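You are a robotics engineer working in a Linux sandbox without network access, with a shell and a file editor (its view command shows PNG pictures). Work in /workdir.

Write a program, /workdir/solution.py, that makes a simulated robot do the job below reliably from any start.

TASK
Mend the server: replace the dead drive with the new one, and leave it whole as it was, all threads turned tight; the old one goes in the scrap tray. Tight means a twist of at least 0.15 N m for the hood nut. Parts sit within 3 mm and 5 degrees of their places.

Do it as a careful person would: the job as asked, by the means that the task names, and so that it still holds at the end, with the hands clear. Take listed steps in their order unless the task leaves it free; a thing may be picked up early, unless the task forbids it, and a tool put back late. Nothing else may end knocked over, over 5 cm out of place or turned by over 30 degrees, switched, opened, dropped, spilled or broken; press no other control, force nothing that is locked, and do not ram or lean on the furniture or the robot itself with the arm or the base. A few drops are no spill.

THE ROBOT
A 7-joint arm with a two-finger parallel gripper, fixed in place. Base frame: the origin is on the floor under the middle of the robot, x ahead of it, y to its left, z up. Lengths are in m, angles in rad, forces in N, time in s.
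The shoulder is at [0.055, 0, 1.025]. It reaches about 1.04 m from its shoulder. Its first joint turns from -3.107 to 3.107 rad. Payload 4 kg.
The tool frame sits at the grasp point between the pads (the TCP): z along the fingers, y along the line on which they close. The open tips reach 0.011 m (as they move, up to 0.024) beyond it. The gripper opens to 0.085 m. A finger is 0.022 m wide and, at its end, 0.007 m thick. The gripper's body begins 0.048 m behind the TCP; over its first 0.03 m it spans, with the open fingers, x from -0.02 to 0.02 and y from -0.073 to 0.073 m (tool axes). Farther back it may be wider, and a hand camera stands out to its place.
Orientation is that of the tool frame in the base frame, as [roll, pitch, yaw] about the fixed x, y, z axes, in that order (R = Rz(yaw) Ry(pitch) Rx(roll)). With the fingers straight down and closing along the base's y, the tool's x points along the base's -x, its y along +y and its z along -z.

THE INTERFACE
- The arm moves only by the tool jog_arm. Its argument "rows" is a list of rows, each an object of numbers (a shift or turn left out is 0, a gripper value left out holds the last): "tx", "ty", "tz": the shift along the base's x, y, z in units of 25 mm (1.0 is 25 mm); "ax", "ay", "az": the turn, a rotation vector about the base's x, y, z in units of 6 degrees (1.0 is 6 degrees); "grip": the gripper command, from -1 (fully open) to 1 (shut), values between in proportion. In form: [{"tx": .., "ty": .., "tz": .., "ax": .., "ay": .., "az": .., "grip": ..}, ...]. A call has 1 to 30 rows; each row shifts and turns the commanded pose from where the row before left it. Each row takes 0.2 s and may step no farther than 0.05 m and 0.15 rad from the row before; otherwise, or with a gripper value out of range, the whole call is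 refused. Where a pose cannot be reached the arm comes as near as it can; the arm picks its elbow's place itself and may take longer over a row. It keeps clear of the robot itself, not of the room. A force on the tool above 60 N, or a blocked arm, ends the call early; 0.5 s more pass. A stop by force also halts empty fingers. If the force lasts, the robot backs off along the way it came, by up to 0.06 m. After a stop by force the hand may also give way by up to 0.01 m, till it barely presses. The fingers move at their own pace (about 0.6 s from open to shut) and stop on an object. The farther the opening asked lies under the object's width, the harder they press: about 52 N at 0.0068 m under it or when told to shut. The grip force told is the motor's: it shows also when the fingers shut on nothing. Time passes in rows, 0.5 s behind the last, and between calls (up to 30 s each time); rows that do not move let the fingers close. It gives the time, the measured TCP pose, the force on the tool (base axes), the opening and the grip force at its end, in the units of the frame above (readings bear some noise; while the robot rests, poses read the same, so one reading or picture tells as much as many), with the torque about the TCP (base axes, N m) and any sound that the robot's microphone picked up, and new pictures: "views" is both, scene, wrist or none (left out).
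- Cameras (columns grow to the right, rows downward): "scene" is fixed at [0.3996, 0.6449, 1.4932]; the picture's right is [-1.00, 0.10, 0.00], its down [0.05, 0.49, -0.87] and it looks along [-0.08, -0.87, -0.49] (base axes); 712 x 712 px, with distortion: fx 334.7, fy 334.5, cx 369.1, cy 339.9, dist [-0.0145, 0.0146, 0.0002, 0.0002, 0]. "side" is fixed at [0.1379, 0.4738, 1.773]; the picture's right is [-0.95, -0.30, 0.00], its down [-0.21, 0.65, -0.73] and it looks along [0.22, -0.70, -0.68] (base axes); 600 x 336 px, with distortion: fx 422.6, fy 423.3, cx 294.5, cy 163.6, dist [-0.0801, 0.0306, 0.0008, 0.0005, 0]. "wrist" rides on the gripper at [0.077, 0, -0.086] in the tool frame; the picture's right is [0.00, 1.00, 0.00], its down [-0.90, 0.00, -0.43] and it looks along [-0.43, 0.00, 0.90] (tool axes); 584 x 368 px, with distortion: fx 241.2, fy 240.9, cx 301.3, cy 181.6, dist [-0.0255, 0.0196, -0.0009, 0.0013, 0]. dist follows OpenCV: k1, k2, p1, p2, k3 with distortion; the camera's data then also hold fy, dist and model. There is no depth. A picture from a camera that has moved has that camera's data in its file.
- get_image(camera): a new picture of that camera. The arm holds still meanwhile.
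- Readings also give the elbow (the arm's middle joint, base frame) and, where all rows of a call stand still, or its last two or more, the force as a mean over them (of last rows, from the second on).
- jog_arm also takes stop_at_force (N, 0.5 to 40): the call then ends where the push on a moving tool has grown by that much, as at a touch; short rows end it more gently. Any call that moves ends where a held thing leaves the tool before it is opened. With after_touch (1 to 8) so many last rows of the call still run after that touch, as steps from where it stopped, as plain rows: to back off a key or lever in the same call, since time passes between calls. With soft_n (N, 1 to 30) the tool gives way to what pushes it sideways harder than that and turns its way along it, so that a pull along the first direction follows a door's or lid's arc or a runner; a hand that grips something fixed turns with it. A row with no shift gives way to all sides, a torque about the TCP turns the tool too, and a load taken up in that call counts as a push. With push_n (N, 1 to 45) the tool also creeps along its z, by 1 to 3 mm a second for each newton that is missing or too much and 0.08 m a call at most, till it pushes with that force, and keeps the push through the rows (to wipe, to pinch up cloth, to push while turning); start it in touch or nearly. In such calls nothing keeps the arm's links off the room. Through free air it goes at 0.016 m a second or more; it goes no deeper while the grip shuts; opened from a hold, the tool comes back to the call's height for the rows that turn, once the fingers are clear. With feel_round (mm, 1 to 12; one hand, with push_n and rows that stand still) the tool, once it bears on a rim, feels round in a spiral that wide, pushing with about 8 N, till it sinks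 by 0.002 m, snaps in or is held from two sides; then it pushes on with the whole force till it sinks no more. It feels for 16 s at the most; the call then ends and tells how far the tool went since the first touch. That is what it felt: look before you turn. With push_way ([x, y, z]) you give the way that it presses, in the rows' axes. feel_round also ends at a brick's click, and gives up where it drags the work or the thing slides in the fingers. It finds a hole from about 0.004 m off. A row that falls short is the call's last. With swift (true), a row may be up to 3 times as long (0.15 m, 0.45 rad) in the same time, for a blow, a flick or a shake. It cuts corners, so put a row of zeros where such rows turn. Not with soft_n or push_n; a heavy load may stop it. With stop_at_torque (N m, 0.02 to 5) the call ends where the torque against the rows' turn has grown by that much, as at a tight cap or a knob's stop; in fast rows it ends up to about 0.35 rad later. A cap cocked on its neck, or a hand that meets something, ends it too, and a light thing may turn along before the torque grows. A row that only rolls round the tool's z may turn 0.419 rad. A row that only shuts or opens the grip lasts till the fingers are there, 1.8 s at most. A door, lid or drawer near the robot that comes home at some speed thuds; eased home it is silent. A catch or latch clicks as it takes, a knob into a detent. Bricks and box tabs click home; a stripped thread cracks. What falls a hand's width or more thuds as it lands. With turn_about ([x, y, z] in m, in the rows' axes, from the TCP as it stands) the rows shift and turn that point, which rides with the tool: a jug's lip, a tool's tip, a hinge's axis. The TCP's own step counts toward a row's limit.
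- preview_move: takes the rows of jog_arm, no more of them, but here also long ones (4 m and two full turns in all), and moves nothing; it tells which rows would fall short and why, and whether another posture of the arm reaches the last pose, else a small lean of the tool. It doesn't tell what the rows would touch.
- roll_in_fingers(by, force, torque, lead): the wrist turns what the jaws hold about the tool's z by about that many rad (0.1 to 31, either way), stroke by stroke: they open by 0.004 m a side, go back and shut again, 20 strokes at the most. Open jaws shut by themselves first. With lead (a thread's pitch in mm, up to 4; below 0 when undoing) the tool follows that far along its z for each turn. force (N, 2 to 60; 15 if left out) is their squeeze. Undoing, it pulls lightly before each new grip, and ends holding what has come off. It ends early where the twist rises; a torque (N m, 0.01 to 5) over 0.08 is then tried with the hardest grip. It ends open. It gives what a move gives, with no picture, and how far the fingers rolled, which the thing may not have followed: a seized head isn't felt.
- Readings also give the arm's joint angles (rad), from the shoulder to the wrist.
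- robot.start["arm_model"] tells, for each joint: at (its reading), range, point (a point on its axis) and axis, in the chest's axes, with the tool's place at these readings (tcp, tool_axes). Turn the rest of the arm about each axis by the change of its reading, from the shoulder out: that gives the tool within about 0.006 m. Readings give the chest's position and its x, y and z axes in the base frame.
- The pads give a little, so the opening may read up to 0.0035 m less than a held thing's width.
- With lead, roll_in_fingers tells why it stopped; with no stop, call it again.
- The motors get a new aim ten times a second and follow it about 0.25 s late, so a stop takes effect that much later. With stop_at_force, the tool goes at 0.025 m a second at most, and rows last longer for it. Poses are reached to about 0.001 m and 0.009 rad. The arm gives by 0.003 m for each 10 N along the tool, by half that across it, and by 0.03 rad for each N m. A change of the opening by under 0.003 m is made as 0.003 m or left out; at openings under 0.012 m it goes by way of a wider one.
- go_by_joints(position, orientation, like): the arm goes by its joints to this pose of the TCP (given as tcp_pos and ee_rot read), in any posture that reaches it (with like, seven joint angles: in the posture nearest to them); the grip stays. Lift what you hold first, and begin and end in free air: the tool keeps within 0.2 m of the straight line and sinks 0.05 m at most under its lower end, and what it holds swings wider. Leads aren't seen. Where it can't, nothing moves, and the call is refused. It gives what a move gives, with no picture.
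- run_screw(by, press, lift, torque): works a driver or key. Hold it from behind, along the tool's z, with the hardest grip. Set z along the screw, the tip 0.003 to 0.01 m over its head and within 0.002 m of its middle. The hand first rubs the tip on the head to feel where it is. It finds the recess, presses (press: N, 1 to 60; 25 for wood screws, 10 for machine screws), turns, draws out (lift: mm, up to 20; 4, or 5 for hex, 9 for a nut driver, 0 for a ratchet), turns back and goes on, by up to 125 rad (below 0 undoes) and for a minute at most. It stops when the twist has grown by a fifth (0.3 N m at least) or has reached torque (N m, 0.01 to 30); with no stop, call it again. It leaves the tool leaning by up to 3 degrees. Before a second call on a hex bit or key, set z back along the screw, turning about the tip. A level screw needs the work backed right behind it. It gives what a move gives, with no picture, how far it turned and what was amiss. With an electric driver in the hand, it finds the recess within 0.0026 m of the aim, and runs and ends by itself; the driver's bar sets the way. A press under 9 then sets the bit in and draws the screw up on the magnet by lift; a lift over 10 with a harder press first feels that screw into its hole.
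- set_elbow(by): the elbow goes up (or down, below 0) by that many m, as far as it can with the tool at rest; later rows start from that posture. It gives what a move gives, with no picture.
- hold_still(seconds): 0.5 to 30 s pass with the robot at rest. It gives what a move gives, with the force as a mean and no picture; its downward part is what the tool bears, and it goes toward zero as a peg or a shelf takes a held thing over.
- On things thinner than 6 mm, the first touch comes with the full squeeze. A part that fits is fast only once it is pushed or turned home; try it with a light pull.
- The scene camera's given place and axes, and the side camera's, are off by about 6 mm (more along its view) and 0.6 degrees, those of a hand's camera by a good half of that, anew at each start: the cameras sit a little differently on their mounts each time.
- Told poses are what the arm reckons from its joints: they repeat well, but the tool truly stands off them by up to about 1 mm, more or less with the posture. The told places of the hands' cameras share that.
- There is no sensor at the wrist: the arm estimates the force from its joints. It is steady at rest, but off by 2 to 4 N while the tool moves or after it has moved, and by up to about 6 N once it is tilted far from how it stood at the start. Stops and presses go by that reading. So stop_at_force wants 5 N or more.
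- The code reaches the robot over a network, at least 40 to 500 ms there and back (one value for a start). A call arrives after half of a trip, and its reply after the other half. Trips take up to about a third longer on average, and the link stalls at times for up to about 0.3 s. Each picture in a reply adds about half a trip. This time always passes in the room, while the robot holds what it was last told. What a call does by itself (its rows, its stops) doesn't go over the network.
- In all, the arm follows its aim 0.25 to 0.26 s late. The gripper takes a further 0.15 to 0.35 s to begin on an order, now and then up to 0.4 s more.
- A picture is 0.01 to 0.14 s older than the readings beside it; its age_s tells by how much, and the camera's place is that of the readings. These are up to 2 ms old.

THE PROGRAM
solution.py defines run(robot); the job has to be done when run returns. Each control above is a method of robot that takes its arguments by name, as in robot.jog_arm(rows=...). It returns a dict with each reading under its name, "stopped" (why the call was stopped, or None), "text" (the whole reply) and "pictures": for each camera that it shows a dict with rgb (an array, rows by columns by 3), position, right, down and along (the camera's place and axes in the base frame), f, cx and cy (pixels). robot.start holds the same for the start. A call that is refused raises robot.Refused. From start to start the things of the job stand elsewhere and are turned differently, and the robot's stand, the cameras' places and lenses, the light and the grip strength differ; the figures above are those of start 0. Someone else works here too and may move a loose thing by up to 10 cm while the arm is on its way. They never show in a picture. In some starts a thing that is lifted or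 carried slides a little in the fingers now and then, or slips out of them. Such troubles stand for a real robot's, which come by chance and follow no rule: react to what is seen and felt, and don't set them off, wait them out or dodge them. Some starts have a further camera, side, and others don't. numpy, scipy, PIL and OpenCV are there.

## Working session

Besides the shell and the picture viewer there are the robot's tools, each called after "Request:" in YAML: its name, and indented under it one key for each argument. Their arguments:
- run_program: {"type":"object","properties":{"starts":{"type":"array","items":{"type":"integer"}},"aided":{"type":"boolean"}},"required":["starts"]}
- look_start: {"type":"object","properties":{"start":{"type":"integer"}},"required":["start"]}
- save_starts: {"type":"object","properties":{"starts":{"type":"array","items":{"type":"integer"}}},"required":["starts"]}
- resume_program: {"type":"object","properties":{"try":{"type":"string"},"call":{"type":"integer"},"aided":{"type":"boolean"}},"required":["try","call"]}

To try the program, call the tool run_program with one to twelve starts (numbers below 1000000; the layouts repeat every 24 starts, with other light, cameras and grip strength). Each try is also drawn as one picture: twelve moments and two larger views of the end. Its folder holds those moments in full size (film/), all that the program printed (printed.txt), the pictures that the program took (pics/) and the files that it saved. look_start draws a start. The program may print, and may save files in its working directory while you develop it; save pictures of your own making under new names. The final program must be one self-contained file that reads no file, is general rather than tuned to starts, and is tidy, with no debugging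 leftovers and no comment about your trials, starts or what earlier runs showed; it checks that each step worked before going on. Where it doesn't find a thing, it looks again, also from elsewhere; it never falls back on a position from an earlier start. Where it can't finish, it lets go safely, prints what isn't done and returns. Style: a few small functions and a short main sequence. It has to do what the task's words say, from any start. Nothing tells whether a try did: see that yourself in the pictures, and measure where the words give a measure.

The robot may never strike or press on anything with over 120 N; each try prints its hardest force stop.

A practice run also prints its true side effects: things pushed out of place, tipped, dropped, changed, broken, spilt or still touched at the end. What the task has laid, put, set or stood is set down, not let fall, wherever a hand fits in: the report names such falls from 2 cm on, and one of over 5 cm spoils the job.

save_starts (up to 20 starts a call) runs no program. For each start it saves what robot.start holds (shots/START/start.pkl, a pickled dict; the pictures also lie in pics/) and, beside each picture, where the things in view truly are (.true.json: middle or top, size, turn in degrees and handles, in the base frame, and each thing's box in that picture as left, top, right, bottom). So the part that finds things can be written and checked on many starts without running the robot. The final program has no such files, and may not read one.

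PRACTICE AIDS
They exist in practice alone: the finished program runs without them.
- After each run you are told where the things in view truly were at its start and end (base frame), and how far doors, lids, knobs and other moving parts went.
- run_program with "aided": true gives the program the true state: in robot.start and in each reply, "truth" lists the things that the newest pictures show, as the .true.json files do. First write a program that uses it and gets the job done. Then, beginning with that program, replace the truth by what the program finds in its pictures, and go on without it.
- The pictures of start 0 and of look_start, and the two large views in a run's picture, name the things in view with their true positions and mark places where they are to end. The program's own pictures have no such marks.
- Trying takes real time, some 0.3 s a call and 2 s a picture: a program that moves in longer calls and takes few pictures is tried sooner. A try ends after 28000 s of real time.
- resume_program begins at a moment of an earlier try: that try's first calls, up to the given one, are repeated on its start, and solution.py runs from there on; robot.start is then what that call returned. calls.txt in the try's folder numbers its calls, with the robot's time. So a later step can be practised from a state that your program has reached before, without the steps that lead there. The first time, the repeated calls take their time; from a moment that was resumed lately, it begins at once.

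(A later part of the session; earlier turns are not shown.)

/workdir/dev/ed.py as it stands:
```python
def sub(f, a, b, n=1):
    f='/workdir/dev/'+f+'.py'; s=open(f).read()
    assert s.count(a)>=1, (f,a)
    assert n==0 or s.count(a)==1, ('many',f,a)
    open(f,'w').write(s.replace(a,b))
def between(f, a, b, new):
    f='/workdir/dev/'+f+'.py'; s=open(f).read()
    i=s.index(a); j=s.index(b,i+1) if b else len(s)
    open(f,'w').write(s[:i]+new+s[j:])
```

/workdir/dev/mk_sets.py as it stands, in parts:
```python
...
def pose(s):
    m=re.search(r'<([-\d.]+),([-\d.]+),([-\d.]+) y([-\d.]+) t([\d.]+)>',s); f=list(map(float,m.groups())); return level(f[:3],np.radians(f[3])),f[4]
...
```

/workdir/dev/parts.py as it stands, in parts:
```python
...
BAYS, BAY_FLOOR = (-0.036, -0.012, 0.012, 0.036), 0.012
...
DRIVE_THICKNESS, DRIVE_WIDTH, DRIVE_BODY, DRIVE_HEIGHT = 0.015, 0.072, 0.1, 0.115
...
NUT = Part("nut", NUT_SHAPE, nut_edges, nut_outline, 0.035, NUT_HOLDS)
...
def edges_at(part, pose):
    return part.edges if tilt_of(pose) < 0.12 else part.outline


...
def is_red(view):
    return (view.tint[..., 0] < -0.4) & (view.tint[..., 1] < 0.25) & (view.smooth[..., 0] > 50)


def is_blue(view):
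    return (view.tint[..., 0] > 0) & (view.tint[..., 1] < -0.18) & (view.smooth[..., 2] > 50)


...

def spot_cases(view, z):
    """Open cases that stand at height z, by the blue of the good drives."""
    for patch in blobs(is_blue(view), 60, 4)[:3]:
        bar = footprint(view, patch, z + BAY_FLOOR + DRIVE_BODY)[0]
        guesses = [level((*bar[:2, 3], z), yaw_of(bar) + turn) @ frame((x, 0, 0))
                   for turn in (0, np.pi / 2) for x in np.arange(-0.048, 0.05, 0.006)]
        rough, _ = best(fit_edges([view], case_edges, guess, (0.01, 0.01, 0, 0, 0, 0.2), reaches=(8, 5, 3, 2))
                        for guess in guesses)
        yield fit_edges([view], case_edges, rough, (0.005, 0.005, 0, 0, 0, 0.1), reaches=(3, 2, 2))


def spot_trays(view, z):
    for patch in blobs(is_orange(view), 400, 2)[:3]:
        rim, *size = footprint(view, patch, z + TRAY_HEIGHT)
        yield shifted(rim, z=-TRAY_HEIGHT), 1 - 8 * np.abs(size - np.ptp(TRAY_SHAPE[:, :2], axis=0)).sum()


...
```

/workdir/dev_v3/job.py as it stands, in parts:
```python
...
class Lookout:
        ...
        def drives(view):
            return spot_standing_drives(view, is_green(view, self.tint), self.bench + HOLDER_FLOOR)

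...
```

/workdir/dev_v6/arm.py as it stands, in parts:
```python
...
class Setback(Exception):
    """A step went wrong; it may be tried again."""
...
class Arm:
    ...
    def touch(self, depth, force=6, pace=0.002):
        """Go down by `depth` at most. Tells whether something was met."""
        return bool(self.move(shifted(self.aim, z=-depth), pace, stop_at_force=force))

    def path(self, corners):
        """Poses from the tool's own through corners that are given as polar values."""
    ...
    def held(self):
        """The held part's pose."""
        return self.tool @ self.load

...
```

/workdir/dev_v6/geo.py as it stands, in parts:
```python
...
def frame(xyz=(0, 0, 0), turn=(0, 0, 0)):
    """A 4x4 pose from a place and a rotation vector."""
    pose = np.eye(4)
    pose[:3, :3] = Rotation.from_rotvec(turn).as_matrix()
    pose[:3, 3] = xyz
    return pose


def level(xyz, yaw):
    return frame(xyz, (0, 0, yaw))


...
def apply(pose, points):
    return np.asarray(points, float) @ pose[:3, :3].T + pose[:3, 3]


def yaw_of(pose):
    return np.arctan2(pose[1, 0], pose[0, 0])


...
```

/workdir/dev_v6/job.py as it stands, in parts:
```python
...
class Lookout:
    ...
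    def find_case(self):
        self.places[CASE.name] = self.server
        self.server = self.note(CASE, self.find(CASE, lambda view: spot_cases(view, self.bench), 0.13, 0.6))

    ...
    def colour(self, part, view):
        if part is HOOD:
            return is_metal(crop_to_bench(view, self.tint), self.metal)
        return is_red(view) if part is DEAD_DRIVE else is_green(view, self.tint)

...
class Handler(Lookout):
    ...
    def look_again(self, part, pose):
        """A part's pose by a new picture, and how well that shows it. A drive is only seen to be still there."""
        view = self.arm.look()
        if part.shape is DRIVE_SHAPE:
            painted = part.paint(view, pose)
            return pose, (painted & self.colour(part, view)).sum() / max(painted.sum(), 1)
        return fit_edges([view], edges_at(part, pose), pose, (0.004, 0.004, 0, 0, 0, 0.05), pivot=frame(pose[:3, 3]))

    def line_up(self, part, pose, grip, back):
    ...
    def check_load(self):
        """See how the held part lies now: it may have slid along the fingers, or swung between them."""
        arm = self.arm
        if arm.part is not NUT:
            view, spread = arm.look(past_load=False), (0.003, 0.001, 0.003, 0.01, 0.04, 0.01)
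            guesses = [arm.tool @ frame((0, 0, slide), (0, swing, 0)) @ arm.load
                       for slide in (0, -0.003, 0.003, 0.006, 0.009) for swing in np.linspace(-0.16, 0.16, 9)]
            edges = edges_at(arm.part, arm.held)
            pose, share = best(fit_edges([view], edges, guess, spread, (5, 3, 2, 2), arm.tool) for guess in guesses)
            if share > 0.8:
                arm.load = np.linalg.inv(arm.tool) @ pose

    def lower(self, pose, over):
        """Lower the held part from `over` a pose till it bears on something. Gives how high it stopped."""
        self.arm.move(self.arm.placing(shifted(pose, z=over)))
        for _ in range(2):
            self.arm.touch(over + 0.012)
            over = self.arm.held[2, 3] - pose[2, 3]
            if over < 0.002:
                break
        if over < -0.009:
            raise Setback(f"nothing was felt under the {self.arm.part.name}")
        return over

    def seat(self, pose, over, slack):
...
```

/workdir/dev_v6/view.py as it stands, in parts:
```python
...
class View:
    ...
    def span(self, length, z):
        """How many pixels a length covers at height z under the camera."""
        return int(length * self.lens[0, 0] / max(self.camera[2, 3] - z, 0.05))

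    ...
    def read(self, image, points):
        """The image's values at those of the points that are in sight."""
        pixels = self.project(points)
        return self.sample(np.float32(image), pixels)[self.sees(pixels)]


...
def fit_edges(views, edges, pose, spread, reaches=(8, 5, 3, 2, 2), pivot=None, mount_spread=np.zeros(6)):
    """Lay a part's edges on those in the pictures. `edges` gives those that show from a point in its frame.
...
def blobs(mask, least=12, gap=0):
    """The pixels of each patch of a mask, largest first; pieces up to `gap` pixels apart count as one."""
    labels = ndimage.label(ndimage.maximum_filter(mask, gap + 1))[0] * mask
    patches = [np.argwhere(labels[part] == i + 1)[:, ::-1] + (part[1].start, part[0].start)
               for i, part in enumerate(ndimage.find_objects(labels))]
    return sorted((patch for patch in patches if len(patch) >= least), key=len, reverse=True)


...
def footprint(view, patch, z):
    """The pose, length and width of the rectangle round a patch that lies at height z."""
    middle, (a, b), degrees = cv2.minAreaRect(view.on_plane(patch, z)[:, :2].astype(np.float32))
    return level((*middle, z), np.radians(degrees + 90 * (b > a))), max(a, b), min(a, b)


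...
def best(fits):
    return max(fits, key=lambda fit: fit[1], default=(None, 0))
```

```bash
cd /workdir && sed -n 401,770p dev/job.py
```

```text
            over = self.arm.held[2, 3] - pose[2, 3]
        raise Setback(f"the {self.arm.part.name} doesn't go home")

    def let_go(self):
        """Open the fingers and draw them back."""
        if self.arm.part:
            self.places[self.arm.part.name] = self.arm.held
        self.arm.open(self.arm.gap + PLAY)
        self.arm.move(backed(self.arm.aim, 0.05), 0.008)

    def put_down(self, spot):
        """Set the held part down: upright if it can be, else with its top to a side from which the hand can come."""
        arm, part = self.arm, self.arm.part
        outward = level((0, 0, 0), arm.bearing(spot))[:3, 0]
        inward = np.interp(apart(spot, frame(arm.shoulder)), (0.42, 0.54), (0, 1))
        across = arm.load[1, :3]
        laid = NUT_ON_SIDE if abs(across[2]) > 0.9 else np.eye(4)
        stances = [resting(part.shape, turn_of(laid @ frame(turn=turn * across))) for turn in ROUND[::3]]
        poses = [spot @ frame(turn=(0, 0, turn)) @ stance for turn in ROUND for stance in stances]

        def cost(pose):
            cramped = max(1 - self.map.room(apply(pose, lattice(part.shape, (5, 5, 2)))).min() / part.room, 0)
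            return (5 * tilt_of(pose) + abs(pose[:3, 2] @ outward + inward) - 0.1 * pose[:3, 0] @ self.server[:3, 0]
                    + 2 * cramped ** 2 + self.awkwardness(arm.placing(pose), arm.width + PLAY, part))

        pose = self.try_best(poses, cost, lambda pose: self.go(arm.placing(shifted(pose, z=0.03))))
        self.check_load()
        if self.lower(pose, 0.02) > 0.008:
            raise Setback(f"the place for the {part.name} is taken")
        self.let_go()

    def park(self, near, room=0.0):
        """Put the held part on bare bench near a pose. A spot that won't do isn't tried again."""
        part = self.arm.part
        spot = self.free_spot(level(near[:3, 3], yaw_of(self.server)), part.shape, max(room, part.room))
        try:
            self.put_down(spot)
        except Setback:
            self.map.mark(spot, part.shape)
            raise

    def free_hand(self):
        """Put down what the hand holds, on a bare spot or else on what is under it, and lift the hand clear."""
        for _ in range(3):
            with suppress(Setback):
                if self.arm.part:
                    self.lift(HEADROOM)
                    self.park(self.arm.held)
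        if self.arm.part or self.arm.pinching:
            self.arm.touch(0.3, pace=0.004)
            self.let_go()
        self.lift(HEADROOM)


# ---------------------------------------------------------------- the job

NUT_GRIP, HANDLE_GRIP, DRIVE_GRIP = 0.0255, HOOD_HEIGHT + 0.0255, 0.093  # the TCP's height over the part's foot


def lies_in(tray, drive):
    """Whether a drive lies wholly within the tray, below its rim."""
    return depth_in(TRAY_SHAPE, tray, apply(drive, DRIVE_BLOCK)).min() > -0.006


class Job(Handler):
    """The steps of the job. Each begins by looking how things stand, so it can be taken again after a setback."""

    def __init__(self, robot):
        super().__init__(robot)
        self.home = self.bay = None
        self.drift, self.retakes = np.zeros(2), 0

    # ---- the server as a whole

    def within_reach(self, server):
        places = [(x, 0, HOOD_TOP + 0.06) for x in STUDS] + [(x, 0, HEADROOM + 0.095) for x in BAYS]
        return all(self.arm.reaches(server @ hand(place)) for place in places)

    def carry_server(self, target):
        """Take the shut server by the ends of its handle, just off the bench, to another place.

        The hand leans far, since the arm can't lift that weight with its wrist stretched out over it.
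        The server swings as it hangs, so it lands a little off; the next carry allows for that drift.
        """
        arm = self.arm
        self.take(SERVER, self.server, hand((0, -0.01, HOOD_TOP + 0.0245), np.pi / 2, 0.9), HANDLE_LENGTH)
        way = shifted(target, *-self.drift) @ np.linalg.inv(level((*arm.held[:2, 3], self.bench), yaw_of(arm.held)))
        try:
            arm.move(shifted(arm.aim, z=0.015), 0.002)
            arm.glide(way @ arm.aim, 0.002, 25)
        finally:
            if arm.part:
                arm.move(shifted(arm.aim, z=-0.018), 0.001)
                self.let_go()
        self.server = target
        self.find_server()
        self.drift += self.server[:2, 3] - target[:2, 3]

    def bring_server_near(self):
        self.find_server()
        if self.within_reach(self.server):
            return
        self.home = self.server if self.home is None else self.home
        self.map_bench()
        self.map.mark(self.server, SERVER_SHAPE, bare=True, margin=0.016)
        spots = self.map.spots(self.server, SERVER_SHAPE, SERVER.room)
        target = next((spot for spot in spots if self.within_reach(spot @ frame((0, 0.012, 0)))), None)
        if target is None:
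            raise Setback("there is no room for the server within reach")
        self.carry_server(target)
        if not self.within_reach(self.server):
            raise Setback("the server is still out of reach")

    def put_server_back(self):
        self.find_server()
        for _ in range(3):
            if self.home is None or apart(self.server, self.home) < 0.0025:
                return
            self.carry_server(self.home)
        if apart(self.server, self.home) > 0.01:
            raise Setback("the server isn't back in its place")

    # ---- the nuts

    def over_stud(self, stud):
        """Line the fingers up over a stud. Gives the grip of a nut that is home there."""
        if not self.arm.part:
            self.arm.open(2 * NUT_RADIUS + PLAY)
        grip = hand((stud, 0, HOOD_TOP + NUT_GRIP), np.pi / 2)
        self.server = self.line_up(SERVER, self.server, grip, 0.035)
        return self.server @ grip

    def nut_height(self, stud):
        """How high a nut stands over the hood on this stud; None if there is none."""
        view, seat = self.arm.look(), self.server @ frame((stud, 0, HOOD_TOP))
        beside = np.vstack([edge((-0.01, y, 0), (0.01, y, 0)) for y in (-0.027, 0.017)])
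        on_nut, on_hood = (np.median(view.read(view.grey, apply(seat, points[:, :3])))
                           for points in (circle(0.008, NUT_HEIGHT / 2), beside))
        if on_nut > 0.53 * on_hood:
            return None
        nut, _ = best(fit_edges([view], nut_edges, shifted(seat, z=z), (0.001, 0.0003, 0.003, 0, 0, 0), (4, 3, 2))
                      for z in (0, 0.003, 0.006, 0.009))
        return nut[2, 3] - seat[2, 3]

    def turn_nut(self, place, **roll):
        """Roll the nut between the fingers, which are first set straight at this place over its stud."""
        self.arm.move(hand(place, yaw_of(self.arm.aim)))
        stopped = self.arm.do("roll_in_fingers", **roll)
        if "on nothing" in stopped:
            self.arm.open(2 * NUT_RADIUS + PLAY)
            raise Setback("the nut has left its stud")
        return stopped

    def unscrew(self, grip, way_up):
        """Turn the nut between the fingers off its stud, and lift it away."""
        place = grip[:3, 3]
        for _ in range(7):
            if "come off" in self.turn_nut(place, by=-12.0, lead=-NUT_PITCH, force=25):
                self.arm.grasp(NUT, self.arm.tool @ np.linalg.inv(hand((0, 0, NUT_GRIP))) @ way_up, 2 * NUT_RADIUS)
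                return self.lift(HEADROOM, 8)
            place = (*place[:2], self.arm.tool[2, 3])
        raise Setback("the nut doesn't come off")

    def park_nut(self, side):
        """Put the held nut before a corner of the server, and leave room for the hood."""
        self.map.mark(self.free_spot(self.server, HOOD_SHAPE, HOOD.room), HOOD_SHAPE)
        self.park(self.server @ frame((2 * side, -0.12, 0)))

    def take_nut_off(self, stud):
        self.map_bench()
        self.find_server()
        grip = self.over_stud(stud)
        if self.nut_height(stud) is not None:
            self.arm.glide(grip, 0.003, 8)
            self.unscrew(grip, np.eye(4))
        elif (nut := self.nut_on_hood()) is not None:
            self.fetch(NUT, nut)
        else:
            return
        self.park_nut(stud)

    def put_nut_on(self, stud):
        self.map_bench()
        self.find_server()
        grip = start = self.over_stud(stud)
        if self.nut_height(stud) is None:
            self.fetch(NUT, self.find_nut())
            self.lift(0.02)
            grip = self.over_stud(stud)
            thread = apply(self.server, (stud, 0, HOOD_TOP + 0.005))
            self.seat(level(thread, yaw_of(grip @ self.arm.load)), 0.03, 0.0025)
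            self.arm.part, start = None, self.arm.tool
        else:
            self.arm.glide(grip, 0.003, 8)
        for torque in [0.25] * 6 + [0.18] * 2:
            if "torque asked" in self.turn_nut(start[:3, 3], by=12.0, lead=NUT_PITCH, force=15, torque=torque):
                break
            start = grip
        else:
            self.unscrew(grip, NUT_FLIPPED)
            raise Setback("the nut doesn't get tight, as if it were upside down")
        self.over_stud(stud)
        height = self.nut_height(stud)
        if height is None or height > 0.0035:
            raise Setback("the nut isn't down on the hood")

    # ---- the hood

    def stands_at(self, pose, height):
        return tilt_of(pose) < 0.03 and abs(pose[2, 3] - self.bench - height) < 0.005

    def take_hood_off(self):
        self.map_bench()
        hood = self.find_hood()
        if not self.stands_at(hood, 0):
            self.fetch(HOOD, hood)
            self.lift(HEADROOM, 12)
            self.park(self.server)

    def put_hood_on(self):
        if self.stands_at(self.find_hood(), CASE_HEIGHT):
            return
        self.take_hood_off()
        self.find_case()
        over_case = self.handier((0, 0, CASE_HEIGHT + HANDLE_GRIP), self.server)
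        self.server = self.line_up(CASE, self.server, over_case, 0.04)
        hood = self.find_hood()
        self.take(HOOD, hood, self.handier((0, 0, HANDLE_GRIP), hood, self.server), HANDLE_WIDTH)
        self.lift(0.02)
        self.seat(shifted(self.server, z=CASE_HEIGHT), HEADROOM - CASE_HEIGHT, 0.002)
        self.let_go()
        if not self.stands_at(self.find_hood(), CASE_HEIGHT):
            raise Setback("the hood isn't on the case")

    # ---- the drives

    def over_bay(self, bay):
        """Line the open fingers up over a bay. Gives the pose of a drive that is home there, and its grip."""
        grip = self.handier((0, 0, DRIVE_GRIP), self.server)
        self.server = self.line_up(CASE, self.server, shifted(grip, x=bay, z=BAY_FLOOR), 0.06)
        return self.server @ frame((bay, 0, BAY_FLOOR)), grip

    def dead_bay(self):
        """The bay in which a drive's shoulders are red."""
        self.find_case()
        view = self.arm.look()
        spots = np.array(list(product((-0.003, 0, 0.003), (-0.031, -0.027, 0.027, 0.031), [BAY_FLOOR + DRIVE_BODY])))
        shares = [view.read(is_red(view), apply(self.server, spots + (x, 0, 0))).sum() / len(spots) for x in BAYS]
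        if max(shares) < 0.3:
            raise Setback("no dead drive is to be seen")
        return BAYS[np.argmax(shares)]

    def unplug(self):
        """Pull the held drive off its plug. With its elbow lower the arm pulls harder."""
        start = self.arm.aim
        for _ in range(3):
            self.arm.move(shifted(start, z=0.03), 0.001)
            if self.arm.tool[2, 3] > start[2, 3] + 0.015:
                return
            self.arm.move(start)
            self.arm.do("set_elbow", by=-0.08)
        self.let_go()
        raise Setback("the drive doesn't come off its plug")

    def lay_in(self, tray):
        """Lay the held drive flat: set its foot down at a slant, then let it swing down between the pads."""
        arm = self.arm
        quarter = min(range(4), key=lambda each: abs(wrap(yaw_of(tray) + each * np.pi / 2 - arm.bearing(tray))))
        foot = tray @ level((0, 0, TRAY_FLOOR + DRIVE_THICKNESS / 2), quarter * np.pi / 2) @ frame((0.055, 0, 0))

        def tool(slant, lean):
            return foot @ hand((-DRIVE_GRIP * np.sin(slant), 0, DRIVE_GRIP * np.cos(slant)), 0, lean)

        view = self.look_from(shifted(tool(0.9, 0.9), z=HEADROOM))
        floor = view.read(is_orange(view), apply(tray, 0.85 * lattice(TRAY_SHAPE, (9, 9, 1))))
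        if floor.sum() < 0.75 * len(floor):
            raise Setback("the tray is no longer where it was seen")
        self.go(shifted(tool(0.9, 0.9), z=0.02))
        if not arm.touch(0.035):
            raise Setback("the tray's floor was not felt")
        for slant in np.linspace(1.0, 1.4, 5):
            if arm.move(tool(slant, 0.9 - 0.7 * (slant - 0.9)), 0.002, stop_at_force=20):
                break
        self.let_go()

    def scrap_dead_drive(self):
        """A drive that has slipped is taken up and laid down again, unless it lies in the tray where no grip fits."""
        self.map_bench()
        tray = self.find_tray()
        if self.bay is None:
            bay = self.dead_bay()
            drive, grip = self.over_bay(bay)
            self.arm.glide(drive @ grip, 0.003, 8)
            self.arm.grasp(DEAD_DRIVE, drive, DRIVE_WIDTH)
            self.bay = bay
        else:
            drive = self.find_drive(DEAD_DRIVE)
            self.retakes += 1
            if self.retakes > 3 and lies_in(tray, drive):
                return
            self.fetch(DEAD_DRIVE, drive)
        self.unplug()
        self.lift(HEADROOM)
        self.lay_in(tray)
        if not lies_in(tray, self.find_drive(DEAD_DRIVE)):
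            raise Setback("the dead drive isn't in the tray")

    def fit_new_drive(self):
        self.map_bench()
        self.find_case()
        home, grip = self.over_bay(self.bay)
        drive = self.find_drive(NEW_DRIVE)
        if apart(drive, home) > 0.008 or tilt_of(drive) > 0.3:
            self.fetch(NEW_DRIVE, drive)
            self.lift(0.04)
            self.seat(home, HEADROOM - BAY_FLOOR, 0.006)
            drive = self.arm.held
            self.let_go()
        self.press_home(home @ shifted(grip, z=DRIVE_HEIGHT + tip_reach(0) - DRIVE_GRIP), drive[2, 3] - home[2, 3])

    def press_home(self, tool, over):
        """Press on the tab of a drive that stands `over` its place with the shut finger tips, till its plug snaps."""
        arm, start = self.arm, shifted(tool, z=over + 0.02)
        self.go(start)
        arm.open(0)
        arm.touch(over + 0.028)
        while "snap" not in arm.sounds and arm.aim[2, 3] > tool[2, 3] - 0.04 and arm.reading["ft_force"][2] < 50:
            arm.move(shifted(arm.aim, z=-0.003))
        arm.move(start)
        if "snap" not in arm.sounds:
            raise Setback("the new drive didn't snap in")


def attempt(job, step, tries=6):
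    """Take a step, again after a setback. Gives the last setback if it can't be done."""
    for _ in range(tries):
        try:
            return step()
        except Setback as setback:
            last = setback
        with suppress(Setback):
            job.free_hand()
    return last


def run(robot):
    job = Job(robot)
    steps = [("find the server", job.survey),
             ("feel the bench", job.feel_bench),
             ("check the hand's camera", job.calibrate),
             ("find the scrap tray and the new drive", job.find_supplies),
             ("bring the server within reach", job.bring_server_near),
             ("take the first nut off", lambda: job.take_nut_off(STUDS[0])),
             ("take the second nut off", lambda: job.take_nut_off(STUDS[1])),
             ("take the hood off", job.take_hood_off),
             ("put the dead drive in the scrap tray", job.scrap_dead_drive),
             ("plug the new drive in", job.fit_new_drive),
             ("put the hood on", job.put_hood_on),
             ("screw the first nut tight", lambda: job.put_nut_on(STUDS[0])),
             ("screw the second nut tight", lambda: job.put_nut_on(STUDS[1])),
             ("put the server back in its place", job.put_server_back)]
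    for count, (name, step) in enumerate(steps):
        setback = attempt(job, step)
        if setback:
            print(f"Could not {name}: {setback}. Not done: {', '.join(name for name, _ in steps[count:])}.")
            return
    print("The server is mended.")
```

```bash
cd /workdir && cat dev/wrap.py dev/l.sh dev/at.sh dev/ed.py dev/x_nut3.py dev/x_inj.py
```

```text
# ======== development wrapper (not part of the final program)
import pickle, traceback, os, time as _time
_LOG = None
_STATE = dict(depth=0, n=0, truth={}, quiet=0)


def _fmt(x):
    if isinstance(x, np.ndarray) and x.shape == (4, 4):
        return f"<{x[0,3]:.4f},{x[1,3]:.4f},{x[2,3]:.4f} y{np.degrees(yaw_of(x)):.1f} t{min(tilt_of(x), np.pi - tilt_of(x)):.3f}>"
    if isinstance(x, np.ndarray):
        return str(np.round(x, 4).tolist()) if x.size < 8 else f"[{x.shape}]"
    if isinstance(x, (float, np.floating)):
        return f"{x:.4f}"
    if isinstance(x, (tuple, list)):
        return x.name if hasattr(x, "name") else "(" + ",".join(map(_fmt, x[:3])) + ")"
    if isinstance(x, (str, int, bool, np.bool_)) or x is None:
        return str(x)
    return "_"


def _say(*a):
    if _LOG:
        print("  " * _STATE["depth"] + " ".join(map(str, a)), file=_LOG, flush=True)


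SLIPS = {}  # (part name, number of its carry) -> path length after which it is let fall
_CARRY = dict(counts={}, key=None, gone=0.0, arm=None)
_grasp = Arm.grasp


def _counting_grasp(self, part, *a):
    _grasp(self, part, *a)
    _CARRY["counts"][part.name] = _CARRY["counts"].get(part.name, 0) + 1
    _CARRY.update(key=(part.name, _CARRY["counts"][part.name]), gone=0.0, arm=self)


Arm.grasp = _counting_grasp


def _inject(robot, name, k):
    arm = _CARRY["arm"]
    if name != "jog_arm" or not arm or not arm.part or _CARRY["key"] not in SLIPS or "tx" not in k["rows"][0]:
        return None
    for i, row in enumerate(k["rows"]):
        _CARRY["gone"] += 0.025 * np.linalg.norm([row["tx"], row["ty"], row["tz"]])
        if _CARRY["gone"] > SLIPS[_CARRY["key"]]:
            print(f"INJECT {_CARRY['key']} at {SLIPS.pop(_CARRY['key']):.3f}")
            rows = [dict(each) for each in k["rows"][:i + 3]]
            rows[i]["grip"] = max(-1, 1 - 2 * (arm.width + 0.007) / OPEN)
            robot.jog_arm(**{**k, "rows": rows})
            r = dict(robot.jog_arm(rows=[{"grip": 1.0}]))
            r["stopped"] = "the held thing left the tool"
            r["text"] += "\nthe held thing left the tool"
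            return r


class _Proxy:
    def __init__(self, robot, replay=None, upto=0):
        self._robot, self.record = robot, []
        self.replay, self.upto, self.dir = None, upto, replay
        self.Refused = robot.Refused if robot else RuntimeError
        if replay:
            self.replay = pickle.load(open(f"{replay}/rec.pkl", "rb"))
            self.start = self._unpack(self.replay[0][2])
        else:
            self.start = robot.start
        self.record.append(("start", {}, self._pack(self.start)))
        self._truth(self.start)

    def _pack(self, r):
        r = dict(r)
        r["pictures"] = {k: {**p, "rgb": cv2.imencode(".png", p["rgb"], [cv2.IMWRITE_PNG_COMPRESSION, 1])[1]} for k, p in (r.get("pictures") or {}).items()}
        return r

    def _unpack(self, r):
        r = dict(r)
        r["pictures"] = {k: {**p, "rgb": cv2.imdecode(p["rgb"], 1)} for k, p in r["pictures"].items()}
        return r

    def _truth(self, r):
        out = []
        nuts = 0
        for t in r.get("truth") or []:
            if "centre" in t:
                key = t["name"]
                if "server drive" in key:
                    continue
                if "nut" in key:
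                    nuts += 1; key += str(nuts)
                v = (tuple(t["centre"]), t["yaw"], t["tilt"])
                if _STATE["truth"].get(key) != v:
                    _STATE["truth"][key] = v
                    out.append(f"{key} {list(t['centre'])} y{t['yaw']} t{t['tilt']}")
        if out:
            _say("   TRUTH", "; ".join(out))

    def __getattr__(self, name):
        def call(**k):
            n = len(self.record)
            if self.replay and n <= self.upto:
                if n >= len(self.replay) or self.replay[n][0] != name:
                    raise SystemError(f"replay differs at {n}: {name}")
                r = self._unpack(self.replay[n][2])
            else:
                if self._robot is None:
                    raise SystemExit("end of replay")
                r = _inject(self._robot, name, k) or getattr(self._robot, name)(**k)
            self.record.append((name, k, self._pack(r)))
            _STATE["n"] = n
            opts = " ".join(f"{a}={b}" for a, b in k.items() if a != "rows")
            if "rows" in k:
                rows = k["rows"]
                opts = (f"grip={rows[0]['grip']:.2f} " if "grip" in rows[0] else f"x{len(rows)} ") + opts
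            if "tcp_pos" in r:
                skip = ("chest", "elbow", "joint", "mean force", "stops so", "t:", "tcp_pos", "ee_rot", "ft_force", "wrist_torque", "finger_gap", "grip_force")
                rest = " | ".join(l for l in r["text"].split("\n") if l.strip() and not l.startswith(skip))
                _say(f"#{n} t{r['t']:.0f} {name} {opts} p{list(r['tcp_pos'])} F{list(r['ft_force'])} M{list(r['wrist_torque'])} gap {r['finger_gap']} gf {r['grip_force']} q7 {r['joint angles'][6]}", rest[:330])
            else:
                if name != "preview_move" or "every row" not in r["text"]:
                    _say(f"#{n} {name} {opts}", r["text"][:200] if name == "preview_move" else "")
            self._truth(r)
            return r
        return call


def _trace(owner, name):
    f = getattr(owner, name)

    def g(self, *a, **k):
        _say(">", name, *map(_fmt, a))
        _STATE["depth"] += 1
        try:
            r = f(self, *a, **k)
        except Setback as e:
            if not getattr(e, "said", 0):
                _say("!", name, e)
                print(f"#{_STATE['n']} {name}: {e}")
            e.said = 1
            raise
        finally:
            _STATE["depth"] -= 1
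        if r is not None and _fmt(r) != "_":
            _say("<", name, _fmt(r))
        return r
    setattr(owner, name, g)


_SKIP = {"awkwardness", "looks_from", "search", "note", "colour", "look_again", "go", "look_from", "overview", "overviews", "above", "handier", "upright", "within_reach", "bay_pose", "bay_grip", "bearings", "amid_bench", "stands_at", "find_part", "turn_nut", "locate"}
for _c in [c for c in list(globals().values()) if isinstance(c, type) and c.__name__ in ("Job", "Lookout", "Handler")]:
    for _n, _f in list(vars(_c).items()):
        if callable(_f) and not _n.startswith("_") and _n not in _SKIP and not isinstance(_f, staticmethod):
            _trace(_c, _n)

_fit, _best = fit_edges, best


def fit_edges(*a, **k):
    r = _fit(*a, **k)
    import sys
    if sys._getframe(1).f_code.co_name in ("look_again", "calibrate", "fit_drive"):
        _say("   fit", _fmt(r), _fmt(np.concatenate([a[0][0].mount[:3, 3], turn_of(a[0][0].mount)])) if len(a[0]) > 1 else "")
    return r


def best(fits):
    r = _best(fits)
    import sys
    if not sys._getframe(1).f_code.co_name.startswith(("spot_", "match_")):
        _say("   best", _fmt(r))
    return r


_match = match_masks


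def match_masks(*a, **k):
    r = _match(*a, **k)
    _say("   masks", _fmt(r))
    return r


_run = run


def run(robot):
    global _LOG
    _LOG = open(globals().get("LOGFILE", "log.txt"), "w")
    proxy = _Proxy(robot, *globals().get("REPLAY", ()))
    try:
        globals().get("MAIN", _run)(proxy)
    except Exception:
        traceback.print_exc(file=_LOG)
        print(traceback.format_exc()[-600:])
    finally:
        if robot is not None:
            pickle.dump(proxy.record, open("rec.pkl", "wb"))
        _LOG.flush()
#!/bin/bash
# l.sh run_start from_pattern [lines] [cols]
f=/workdir/runs/${1/_/_start}/log.txt
awk -v p="$2" 'index($0,p){on=1} on' $f | sed -E 's/^ +//; s/ M\[[^]]*\]//; s/ q7 [-0-9.]+//; s/stop_at_force/saf/; s/the commanded pose (is now the measured one|now lies.*got)//; s/: the force on the tool changed by as much as was asked//; s/, /,/g' | head -${3:-40} | cut -c1-${4:-200}
#!/bin/bash
# at.sh run_start from to [cols]  : log lines between two call numbers
awk -v a="$2" -v b="$3" '{ if (match($0,/^ *#[0-9]+/)) { n=substr($0,RSTART,RLENGTH); gsub(/[ #]/,"",n); n+=0 } if (n>=a && n<=b) print }' /workdir/runs/${1/_/_start}/log.txt | sed -E 's/^ +//; s/ M\[[^]]*\]//; s/ q7 [-0-9.]+//; s/stop_at_force/saf/; s/the commanded pose (is now the measured one|now lies.*got)//; s/: the force on the tool changed by as much as was asked//; s/, /,/g; s/jog_arm //; s/ camera=wrist//' | cut -c1-${4:-200}
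def sub(f, a, b, n=1):
    f='/workdir/dev/'+f+'.py'; s=open(f).read()
    assert s.count(a)>=1, (f,a)
    assert n==0 or s.count(a)==1, ('many',f,a)
    open(f,'w').write(s.replace(a,b))
def between(f, a, b, new):
    f='/workdir/dev/'+f+'.py'; s=open(f).read()
    i=s.index(a); j=s.index(b,i+1) if b else len(s)
    open(f,'w').write(s[:i]+new+s[j:])


def MAIN(robot):
    job = Job(robot)
    rng = np.random.default_rng(int(abs(robot.start["tcp_pos"][0]) * 1e4))

    def to_wall():
        job.map_bench()
        nut = job.find_nut()
        ways = [w for w in grips_on(NUT) if 0.85 < tilt_of(w[1] @ DOWN) < 0.95 and w[2] > 0.02]
        job.try_best(ways, lambda w: job.awkwardness(nut @ w[1], 0.037, NUT), lambda w: job.take(NUT, nut, *w[1:]))
        job.lift(HEADROOM)
        job.arm.load = job.arm.load @ NUT_FLIPPED
        job.park(nut, 0.08)
        nut = job.find_nut()
        ways = [w for w in grips_on(NUT) if 0.5 < tilt_of(nut @ w[1] @ DOWN) < 0.7 and w[2] < 0.02]
        job.try_best(ways, lambda w: job.awkwardness(nut @ w[1], 0.03, NUT), lambda w: job.take(NUT, nut, *w[1:]))
        job.lift(HEADROOM)
        job.put_down(job.server @ frame((rng.uniform(-0.06, 0.06), -0.05 - rng.uniform(0.013, 0.025), 0)))
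        print("laid", job.places["nut"][:3, 2:].T.round(3).tolist())

    for step in (job.survey, job.feel_bench, job.calibrate, job.find_supplies, job.bring_server_near,
                 lambda: job.take_nut_off(STUDS[0]), to_wall, lambda: job.put_nut_on(STUDS[0])):
        if attempt(job, step, 4):
            return print("failure")
    print("done")


def MAIN(robot):
    rng = np.random.default_rng(int(abs(robot.start["tcp_pos"][0]) * 1e4) + SEED)
    SLIPS[("nut", int(rng.integers(1, 5)))] = rng.uniform(0.04, 0.25)
    if rng.random() < 0.5:
        SLIPS[("dead drive", 1)] = rng.uniform(0.04, 0.33)
    else:
        SLIPS[("new drive", 1)] = rng.uniform(0.04, 0.33)
    if rng.random() < 0.4:
        SLIPS[("hood", int(rng.integers(1, 3)))] = rng.uniform(0.06, 0.25)
    _run(robot)


SEED = 1
```

```bash
cd /workdir && ls runs | tail -12; cat dev/t69.py | head -40; for r in runs/04[0-3]*; do echo $r; cat $r/printed.txt | head -8 | cut -c1-250; done; cat dev/t75.py | head -50
```

```text
035_start83
035_start84
036_start75
036_start76
036_start77
037_start75
038_start75
039_start75
040_start75
041_start75
042_start75
043_start75
exec(open('/workdir/dev/util.py').read())
import sys
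# stud views: the picture before each nut seat
def seats(run):
    L=open(f"/workdir/runs/{run.replace('_','_start')}/log.txt").read().split('\n'); out=[]
    for i,l in enumerate(L):
        m=re.search(r'> seat <([-\d.]+),([-\d.]+),([-\d.]+) .*0\.0025',l)
        if not m: continue
        aim=np.array(list(map(float,m.groups())))
        pics=[int(re.search(r'#(\d+)',x).group(1)) for x in L[:i] if 'get_image' in x]
        fit=[x for x in L[:i] if '< line_up' in x][-1]; f=list(map(float,re.search(r'<([-\d.]+),([-\d.]+),([-\d.]+) y([-\d.]+)',fit).groups()))
        empty=[j for j,x in enumerate(L[:i]) if '> nut_height' in x][-1]; empty=int(re.search(r'#(\d+)',L[empty+1]).group(1))
        j=i; low=[]
        while j<len(L) and 'roll_in' not in L[j] and '! ' not in L[j]:
            if '< lower' in L[j]: low.append(float(L[j].split()[-1]))
            j+=1
        ok=j<len(L) and 'roll_in' in L[j]
        end=int(re.search(r'#(\d+)',L[j]).group(1)) if ok else None
        out.append(dict(run=run,aim=aim,pic=pics[-1],empty=empty,server=level(f[:3],np.radians(f[3])),lows=low,end=end))
    return out
if __name__=='__main__':
    import collections
    S=[s for run in runs_of(*[f'{i:03d}' for i in range(15,37)]) for s in seats(run)]
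    print(len(S),collections.Counter(len(s['lows']) for s in S))
    pickle.dump(S,open('/workdir/data/seats.pkl','wb'))
    for s in S:
        if len(s['lows'])>1: print(s['run'],s['pic'],len(s['lows']),s['end'],end=' | ')
runs/040_start75
[ 2.   0.5 -3.9] [-0.2 -0.2 -9.3] 4.1 [1.0, -0.3, 1.5] [-0.03, 0.01, -0.07] stopped in row 3: it sank and bears again, or is held from two sides; the commanded pose is now the measured one ['the tool went since the first touch: [-0.0022, -0.0006, -0.
[('hood nut', [0.472, -0.457, 0.883], 0)]
runs/041_start75
[ 1.5 -2.3 -4. ] [ 0.1 -0.1 -9.1] 4.4 [1.0, 1.0, 1.3] [-0.14, 0.04, -0.05] stopped in row 3: it sank and bears again, or is held from two sides; the commanded pose is now the measured one ['the tool went since the first touch: [-0.0014, 0.0021, -0.00
[('hood nut', [0.472, -0.457, 0.883], 0)]
runs/042_start75
1320.6 [0.3257, -0.4009, 0.7644] [-3.134, -0.972, -2.157] 0.0211 35.0 [0.0, -0.7, -0.1] None None [([0.109, -0.124, 0.057], 90), ([0.314, -0.419, 0.751], 90)]
1322.2 [0.3258, -0.4006, 0.7844] [-3.135, -0.971, -2.157] 0.0211 34.9 [0.0, -2.0, -0.8] None None [([0.109, -0.124, 0.057], 90), ([0.314, -0.419, 0.771], 90)]
1323.2 [0.3258, -0.4006, 0.7843] [-3.135, -0.972, -2.157] 0.0211 34.8 [0.1, -2.0, -0.7] None None [([0.109, -0.124, 0.057], 90), ([0.314, -0.419, 0.771], 90)]
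1324.2 [0.3259, -0.4006, 0.7843] [-3.135, -0.972, -2.157] 0.0211 34.9 [0.1, -1.8, -0.7] None None [([0.109, -0.124, 0.057], 90), ([0.314, -0.419, 0.771], 90)]
1325.3 [0.3259, -0.4006, 0.7843] [-3.135, -0.972, -2.157] 0.0211 34.6 [0.1, -1.9, -0.8] None None [([0.109, -0.124, 0.057], 90), ([0.314, -0.419, 0.771], 90)]
1326.3 [0.3259, -0.4006, 0.7843] [-3.135, -0.972, -2.157] 0.0211 34.6 [0.2, -2.0, -0.7] None None [([0.109, -0.124, 0.057], 90), ([0.314, -0.419, 0.771], 90)]
runs/043_start75
1267.2 [0.415, -0.3151, 0.9222] 0.0 thud [([0.18, -0.181, 0.479], 53), ([0.314, -0.419, 0.751], 90)]
12]
finger_gap: 0.0
grip_force: 26.9
joint angles: [-0.637, 0.506, 0.141, 1.607, -0.082, 1.033, 0.281]
elbow: [0.221, -0.126, 1.3931]
joints allow a turn about the tool's z of: [4.189, -3.84]
chest position: [-0.0002, 0.0001, 1.0248]
import pickle,numpy as np
out=[o for o in pickle.load(open('/tmp/case.pkl','rb')) if len(o[3]) and len(o[4])]
for near in (True,False):
 for k in (3,4):
  for w in (0,1):
    m=[]
    for o in out:
        if (o[2]<0.03)!=near: continue
        A=o[k]; s=A[:,1]+w*A[:,2]; good=A[:,0]<0.0025
        m.append((s[good].max(initial=0)-s[~good].max(),o[0],o[1]))
    m.sort(); print(near,len(m),k,w,[(round(a,2),b,c) for a,b,c in m[:6]],'median',round(np.median([a[0] for a in m]),2))
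print('true shares',np.round(np.sort([o[4][o[4][:,0]<0.0025,1].max(initial=0) for o in out if o[2]<0.03])[:12],2))
```

```bash
cd /workdir && timeout 300 python3 dev/t69.py 2>&1 | tail -50 | cut -c1-160; cat dev/t77.py | head -40
```

```text
44 Counter({1: 14, 6: 11, 5: 5, 4: 4, 7: 3, 12: 2, 0: 1, 11: 1, 2: 1, 9: 1, 3: 1})
017_21 534 5 570 | 017_21 676 4 708 | 017_9 568 4 600 | 020_27 500 5 539 | 020_29 529 5 568 | 020_34 465 6 510 | 020_34 598 11 681 | 020_35 461 5 500 | 021_40 3
exec(open('/workdir/dev/util.py').read())
D=pickle.load(open('/workdir/data/sets.pkl','rb'))
E={'server':server_edges,'open case':case_edges,'hood':hood_edges,'nut':nut_edges}
res={}
for e in D['line']:
    if e['held'] and e['gap']>0.03: continue
    held=[box(0.011,0.011,0.012,0.026)] if e['held'] and e['gap']>0.018 else []
    if e['held'] and not held: continue
    v=viewof(e,held); P=e['prior']
    F=[fit_edges([v],E[e['part']],P,(0.004,0.004,0,0,0,0.05),r,pivot=frame(P[:3,3])) for r in ((8,5,3,2,2),(3,2,2))]
    T=min((np.array(t['centre'][:2]) for t in e['truth']),key=lambda c:np.linalg.norm(c-P[:2,3]),default=None)
    err=[np.nan if T is None else np.linalg.norm(p[:2,3]-T) for p in (P,F[0][0],F[1][0])]
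    res.setdefault(e['part'],[]).append((e['run'],e['n'],F[0][1],F[1][1],*np.array(err)*1000,apart(F[0][0],F[1][0])*1000,np.degrees(wrap(yaw_of(F[0][0])-yaw_of(F[1][0])))))
for k,r in res.items():
    A=np.array([x[2:] for x in r]); print(k,len(r),'share wide',np.percentile(A[:,0],[0,5,50]).round(2),'best',np.percentile(A[:,:2].max(1),[0,5,50]).round(2))
    for x in r:
        if x[-2]>0.5 or abs(x[-1])>0.5 or max(x[2:4])<0.55: print('   ',x[0],x[1],np.round(x[2:],2))
```

```bash
cd /workdir && cat dev/t74.py; cat dev/util.py | head -60; cat dev/mk_sets.py | head -40
```

```text
exec(open('/workdir/dev/util.py').read())
D=pickle.load(open('/workdir/data/sets.pkl','rb'))
SH=np.array(list(product([b+x for b in BAYS for x in (-0.005,0,0.005)],(-0.032,-0.027,0.027,0.032),[BAY_FLOOR+DRIVE_BODY])))
out=[]
for e in [e for e in D['case'] if not e['held']]:
    v=viewof(e); z=e['found'][2,3]
    T=level((*e['truth'][0]['centre'][:2],z),np.radians(e['truth'][0]['yaw'])) if e['truth'] else e['found']
    blue=is_blue(v); res=[]
    for patches,xs in ((blobs(blue,60,4)[:3],np.arange(-0.048,0.05,0.006)),(blobs(blue,60,v.span(0.045,z+0.11))[:2],np.arange(-0.024,0.025,0.004))):
        F=[]
        for patch in patches:
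            bar=footprint(v,patch,z+BAY_FLOOR+DRIVE_BODY)[0]
            G=[level((*bar[:2,3],z),yaw_of(bar)+turn)@frame((x,0,0)) for turn in (0,np.pi/2) for x in xs]
            F+=[fit_edges([v],case_edges,g,(0.01,0.01,0,0,0,0.2),reaches=(8,5,3,2)) for g in G]
        res.append(np.array([(apart(p,T),s,v.read(blue,apply(p,SH)).sum()/len(SH)) for p,s in F]))
    out.append((e['run'],e['n'],apart(v.camera,T),*res))
pickle.dump(out,open('/tmp/case.pkl','wb'))
import pickle,sys
exec(open('/workdir/dev/geo.py').read()); exec(open('/workdir/dev/view.py').read())
def toolof(e):
    T=np.eye(4); T[:3,:3]=Rotation.from_euler('xyz',e['ee_rot']).as_matrix(); T[:3,3]=e['tcp_pos']; return T
def load(s):
    D=pickle.load(open(f'/workdir/data/a_{s}.pkl','rb'))
    V={e['tag']:View(e['pic'],tool=toolof(e),gap=e['gap']) for e in D['log']}
    T={}
    for e in D['log'][::-1]:
        for t in e['truth']:
            if 'centre' in t: T[t['name']]=level(t['centre'][:2]+[t['foot_top_z'][0]],np.radians(t['yaw']))
    return D,V,T
def draw(v,model=None,pose=None,sc=2,mask=True,crop=None):
    im=cv2.resize(v.rgb[:,:,::-1].astype(np.uint8),None,fx=sc,fy=sc,interpolation=cv2.INTER_CUBIC)
    if mask:
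        c,_=cv2.findContours(cv2.resize(1-v.clear,None,fx=sc,fy=sc,interpolation=cv2.INTER_NEAREST),0,1); cv2.drawContours(im,c,-1,(0,255,255),1)
    if model is not None:
        P=v.project(apply(pose,model[:,:3]))
        for p in (P+0.5)*sc-0.5: cv2.circle(im,tuple(np.round(p*16).astype(int)),14,(255,0,255),-1,cv2.LINE_AA,4)
    if crop: im=im[crop[1]*sc:crop[3]*sc,crop[0]*sc:crop[2]*sc]
    return im
def grid(T,cols,out='/workdir/pics/a.jpg'):
    h=max(t.shape[0] for t in T); w=max(t.shape[1] for t in T)
    T=[np.pad(t,((0,h-t.shape[0]),(0,w-t.shape[1]),(0,0))) for t in T]
    while len(T)%cols: T.append(T[0]*0)
    cv2.imwrite(out,np.vstack([np.hstack(T[i:i+cols]) for i in range(0,len(T),cols)]),[1,92])
np.set_printoptions(suppress=True,linewidth=170)
import json,glob
def camtool():
    e=pickle.load(open('/workdir/data/a_4.pkl','rb'))['log']
    M=[np.linalg.inv(toolof(x))@View(x['pic']).told for x in e]
    return np.mean(M,0)
CT=camtool()
def fromfile(f,gap=0.085,mount=np.eye(4)):
    j=json.load(open(f.replace('.png','.json'))); j['rgb']=cv2.imread(f)[:,:,::-1]
    v=View(j); return View(j,mount,v.told@np.linalg.inv(CT),gap)
def rect(v,pose,xs,ys,res=0.00025,axes=(0,1),w=0.0):
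    X,Y=np.meshgrid(np.arange(xs[0],xs[1],res),np.arange(ys[1],ys[0],-res))
    P=np.full(X.shape+(3,),w); P[...,axes[0]]=X; P[...,axes[1]]=Y
    im=v.sample(v.rgb,v.project(apply(pose,P)),cv2.INTER_CUBIC)
    im=np.clip(255*(np.clip(im,0,255)/255)**0.7,0,255)[:,:,::-1].astype(np.uint8).copy()
    for x in np.arange(np.ceil(xs[0]*100),xs[1]*100):
        u=int(round((x/100-xs[0])/res)); im[::4,min(u,im.shape[1]-1)]=(0,255,255); cv2.putText(im,str(int(x*10)),(u+1,10),0,0.35,(0,255,255))
    for y in np.arange(np.ceil(ys[0]*100),ys[1]*100):
        u=int(round((ys[1]-y/100)/res)); im[min(u,im.shape[0]-1),::4]=(0,255,255); cv2.putText(im,str(int(y*10)),(0,u-1),0,0.35,(0,255,255))
    return im
exec(open('/workdir/dev/parts.py').read())
import re
_R={}
def rec(run):
    if run not in _R: _R[run]=pickle.load(open(f"/workdir/runs/{run.replace('_','_start')}/rec.pkl",'rb'))
    return _R[run]
def mount_of(run):
    m=[l for l in open(f"/workdir/runs/{run.replace('_','_start')}/log.txt") if ' fit (' in l and l.rstrip().endswith(']')]
    if not m: return np.eye(4)
    v=eval(m[-1][m[-1].rindex('['):]); return frame(v[:3],v[3:])
def recview(run,n,held=(),mount=None):
    R=rec(run); p=dict(R[n][2]['pictures']['wrist']); p['rgb']=cv2.imdecode(p['rgb'],1)
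    e=next(x[2] for x in R[n::-1] if 'tcp_pos' in x[2])
    return View(p,mount_of(run) if mount is None else mount,toolof(e),e['finger_gap'],held)
# collect the from-above case pictures and the first line_up pictures of all logged runs
exec(open('/workdir/dev/util.py').read())
import os,sys
path='/workdir/data/sets.pkl'
D=pickle.load(open(path,'rb')) if os.path.exists(path) else dict(done=set(),case=[],line=[])
def pose(s):
    m=re.search(r'<([-\d.]+),([-\d.]+),([-\d.]+) y([-\d.]+) t([\d.]+)>',s); f=list(map(float,m.groups())); return level(f[:3],np.radians(f[3])),f[4]
for d in sorted(glob.glob('/workdir/runs/0*_start*')):
    run=d.split('/')[-1].replace('_start','_')
    if run in D['done'] or run<'017' or not os.path.exists(d+'/rec.pkl') or not os.path.exists(d+'/log.txt'): continue
    D['done'].add(run); L=open(d+'/log.txt').read().split('\n'); R=rec(run); M=mount_of(run)
    def item(n,name):
        p=dict(R[n][2]['pictures']['wrist']); e=next(x[2] for x in R[n::-1] if 'tcp_pos' in x[2])
        t=[t for t in R[n][2].get('truth') or [] if t['name']==name and 'centre' in t]
        return dict(run=run,n=n,pic=p,tool=toolof(e),gap=e['finger_gap'],mount=M,truth=t,held=e['grip_force']>10)
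    for i,l in enumerate(L):
        try:
            if '> find_case' in l:
                j=i+1; pics=[]
                while j<len(L) and '< find ' not in L[j] and '! ' not in L[j]:
                    if 'get_image' in L[j]: pics.append(int(re.search(r'#(\d+)',L[j]).group(1)))
                    j+=1
                if '< find ' in L[j]:
                    for n in pics[-2:]: D['case'].append({**item(n,'server case'),'found':pose(L[j])[0]})
            m=re.search(r'> line_up (server|open case|hood|nut) ',l)
            if m:
                P,t=pose(l)
                if t>0.05: continue
                j=next(j for j in range(i,i+14) if 'get_image' in L[j]); n=int(re.search(r'#(\d+)',L[j]).group(1))
                name={'server':'server hood','open case':'server case','hood':'server hood','nut':'hood nut'}[m.group(1)]
                D['line'].append({**item(n,name),'part':m.group(1),'prior':P})
        except (StopIteration,IndexError,KeyError,AttributeError): pass
    _R.pop(run)
pickle.dump(D,open(path,'wb')); print(len(D['done']),len(D['case']),len(D['line']))
```

```bash
cd /workdir && cat > /tmp/e.py <<'EOF'
import sys; sys.path.insert(0,'/workdir/dev')
from ed import *
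between('parts','def spot_cases','def spot_trays','''def spot_cases(view, z):
    """Open cases that stand at height z, by their edges and the blue shoulders of the good drives."""
    def fitted(guess, spread, reaches):
        case, share = fit_edges([view], case_edges, guess, (spread, spread, 0, 0, 0, 20 * spread), reaches)
        return case, (share + np.mean(shoulder_shares(view, blue, case))) / 2

    blue = is_blue(view)
    for patch in blobs(blue, 60, view.span(0.045, z + BAY_FLOOR + DRIVE_BODY))[:2]:
        block = footprint(view, patch, z + BAY_FLOOR + DRIVE_BODY)[0]
        rough, _ = best(fitted(level((*block[:2, 3], z), yaw_of(block) + turn) @ frame((x, 0, 0)), 0.01, (8, 5, 3, 2))
                        for turn in (0, np.pi / 2) for x in np.arange(-0.024, 0.025, 0.004))
        yield fitted(rough, 0.005, (3, 2, 2))


''')
sub('parts','def spot_cases','''def shoulder_shares(view, colour, case):
    """For each bay, how much of its drive's shoulders shows this colour."""
    spots = np.array(list(product((-0.004, 0, 0.004), (-0.032, -0.027, 0.027, 0.032), [BAY_FLOOR + DRIVE_BODY])))
    return [view.read(colour, apply(case, spots + (x, 0, 0))).sum() / len(spots) for x in BAYS]


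def spot_cases''')
sub('job','''        spots = np.array(list(product((-0.003, 0, 0.003), (-0.031, -0.027, 0.027, 0.031), [BAY_FLOOR + DRIVE_BODY])))
        shares = [view.read(is_red(view), apply(self.server, spots + (x, 0, 0))).sum() / len(spots) for x in BAYS]
''','''        shares = shoulder_shares(view, is_red(view), self.server)
''')
sub('job','spot_cases(view, self.bench), 0.13, 0.6))','spot_cases(view, self.bench), 0.13, 0.55))')
sub('job','''        return fit_edges([view], edges_at(part, pose), pose, (0.004, 0.004, 0, 0, 0, 0.05), pivot=frame(pose[:3, 3]))
''','''        edges, spread = edges_at(part, pose), (0.004, 0.004, 0, 0, 0, 0.05)
        return best(fit_edges([view], edges, pose, spread, reaches, frame(pose[:3, 3]))
                    for reaches in ((8, 5, 3, 2, 2), (3, 2, 2)))
''')
between('job','        for _ in range(2):\n            self.arm.touch(over + 0.012)','        return over\n','''        for _ in range(2):
            if not self.arm.touch(over + 0.012):
                raise Setback(f"nothing was felt under the {self.arm.part.name}")
            over = self.arm.held[2, 3] - pose[2, 3]
            if over < 0.002:
                break
''')
sub('job','''        if arm.part is not NUT:
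            view, spread''','''        if arm.part is not NUT and arm.width == arm.part.holds[0].width:
            view, spread''')
EOF
python3 /tmp/e.py && grep -n "def lower" -A 12 dev/job.py; grep -h "< lower" runs/03[0-6]*/log.txt | awk '{printf "%.3f\n",$3}' | sort -n | uniq -c | tr '\n' ';'
```

```text
380:    def lower(self, pose, over):
381-        """Lower the held part from `over` a pose till it bears on something. Gives how high it stopped."""
382-        self.arm.move(self.arm.placing(shifted(pose, z=over)))
383-        for _ in range(2):
384-            if not self.arm.touch(over + 0.012):
385-                raise Setback(f"nothing was felt under the {self.arm.part.name}")
386-            over = self.arm.held[2, 3] - pose[2, 3]
387-            if over < 0.002:
388-                break
389-        return over
390-
391-    def seat(self, pose, over, slack):
392-        """Put the held part home; where it lands on an edge, try a little to each side."""
      1 -0.006;      4 -0.005;      4 -0.002;     24 -0.001;     50 -0.000;     34 0.000;     22 0.001;      9 0.002;      6 0.003;     24 0.004;     12 0.005;      1 0.007;      1 0.054;      2 0.060;      1 0.061;      6 0.062;      3 0.063;      1 0.064;      1 0.114;     11 0.115;      2 0.116;
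```

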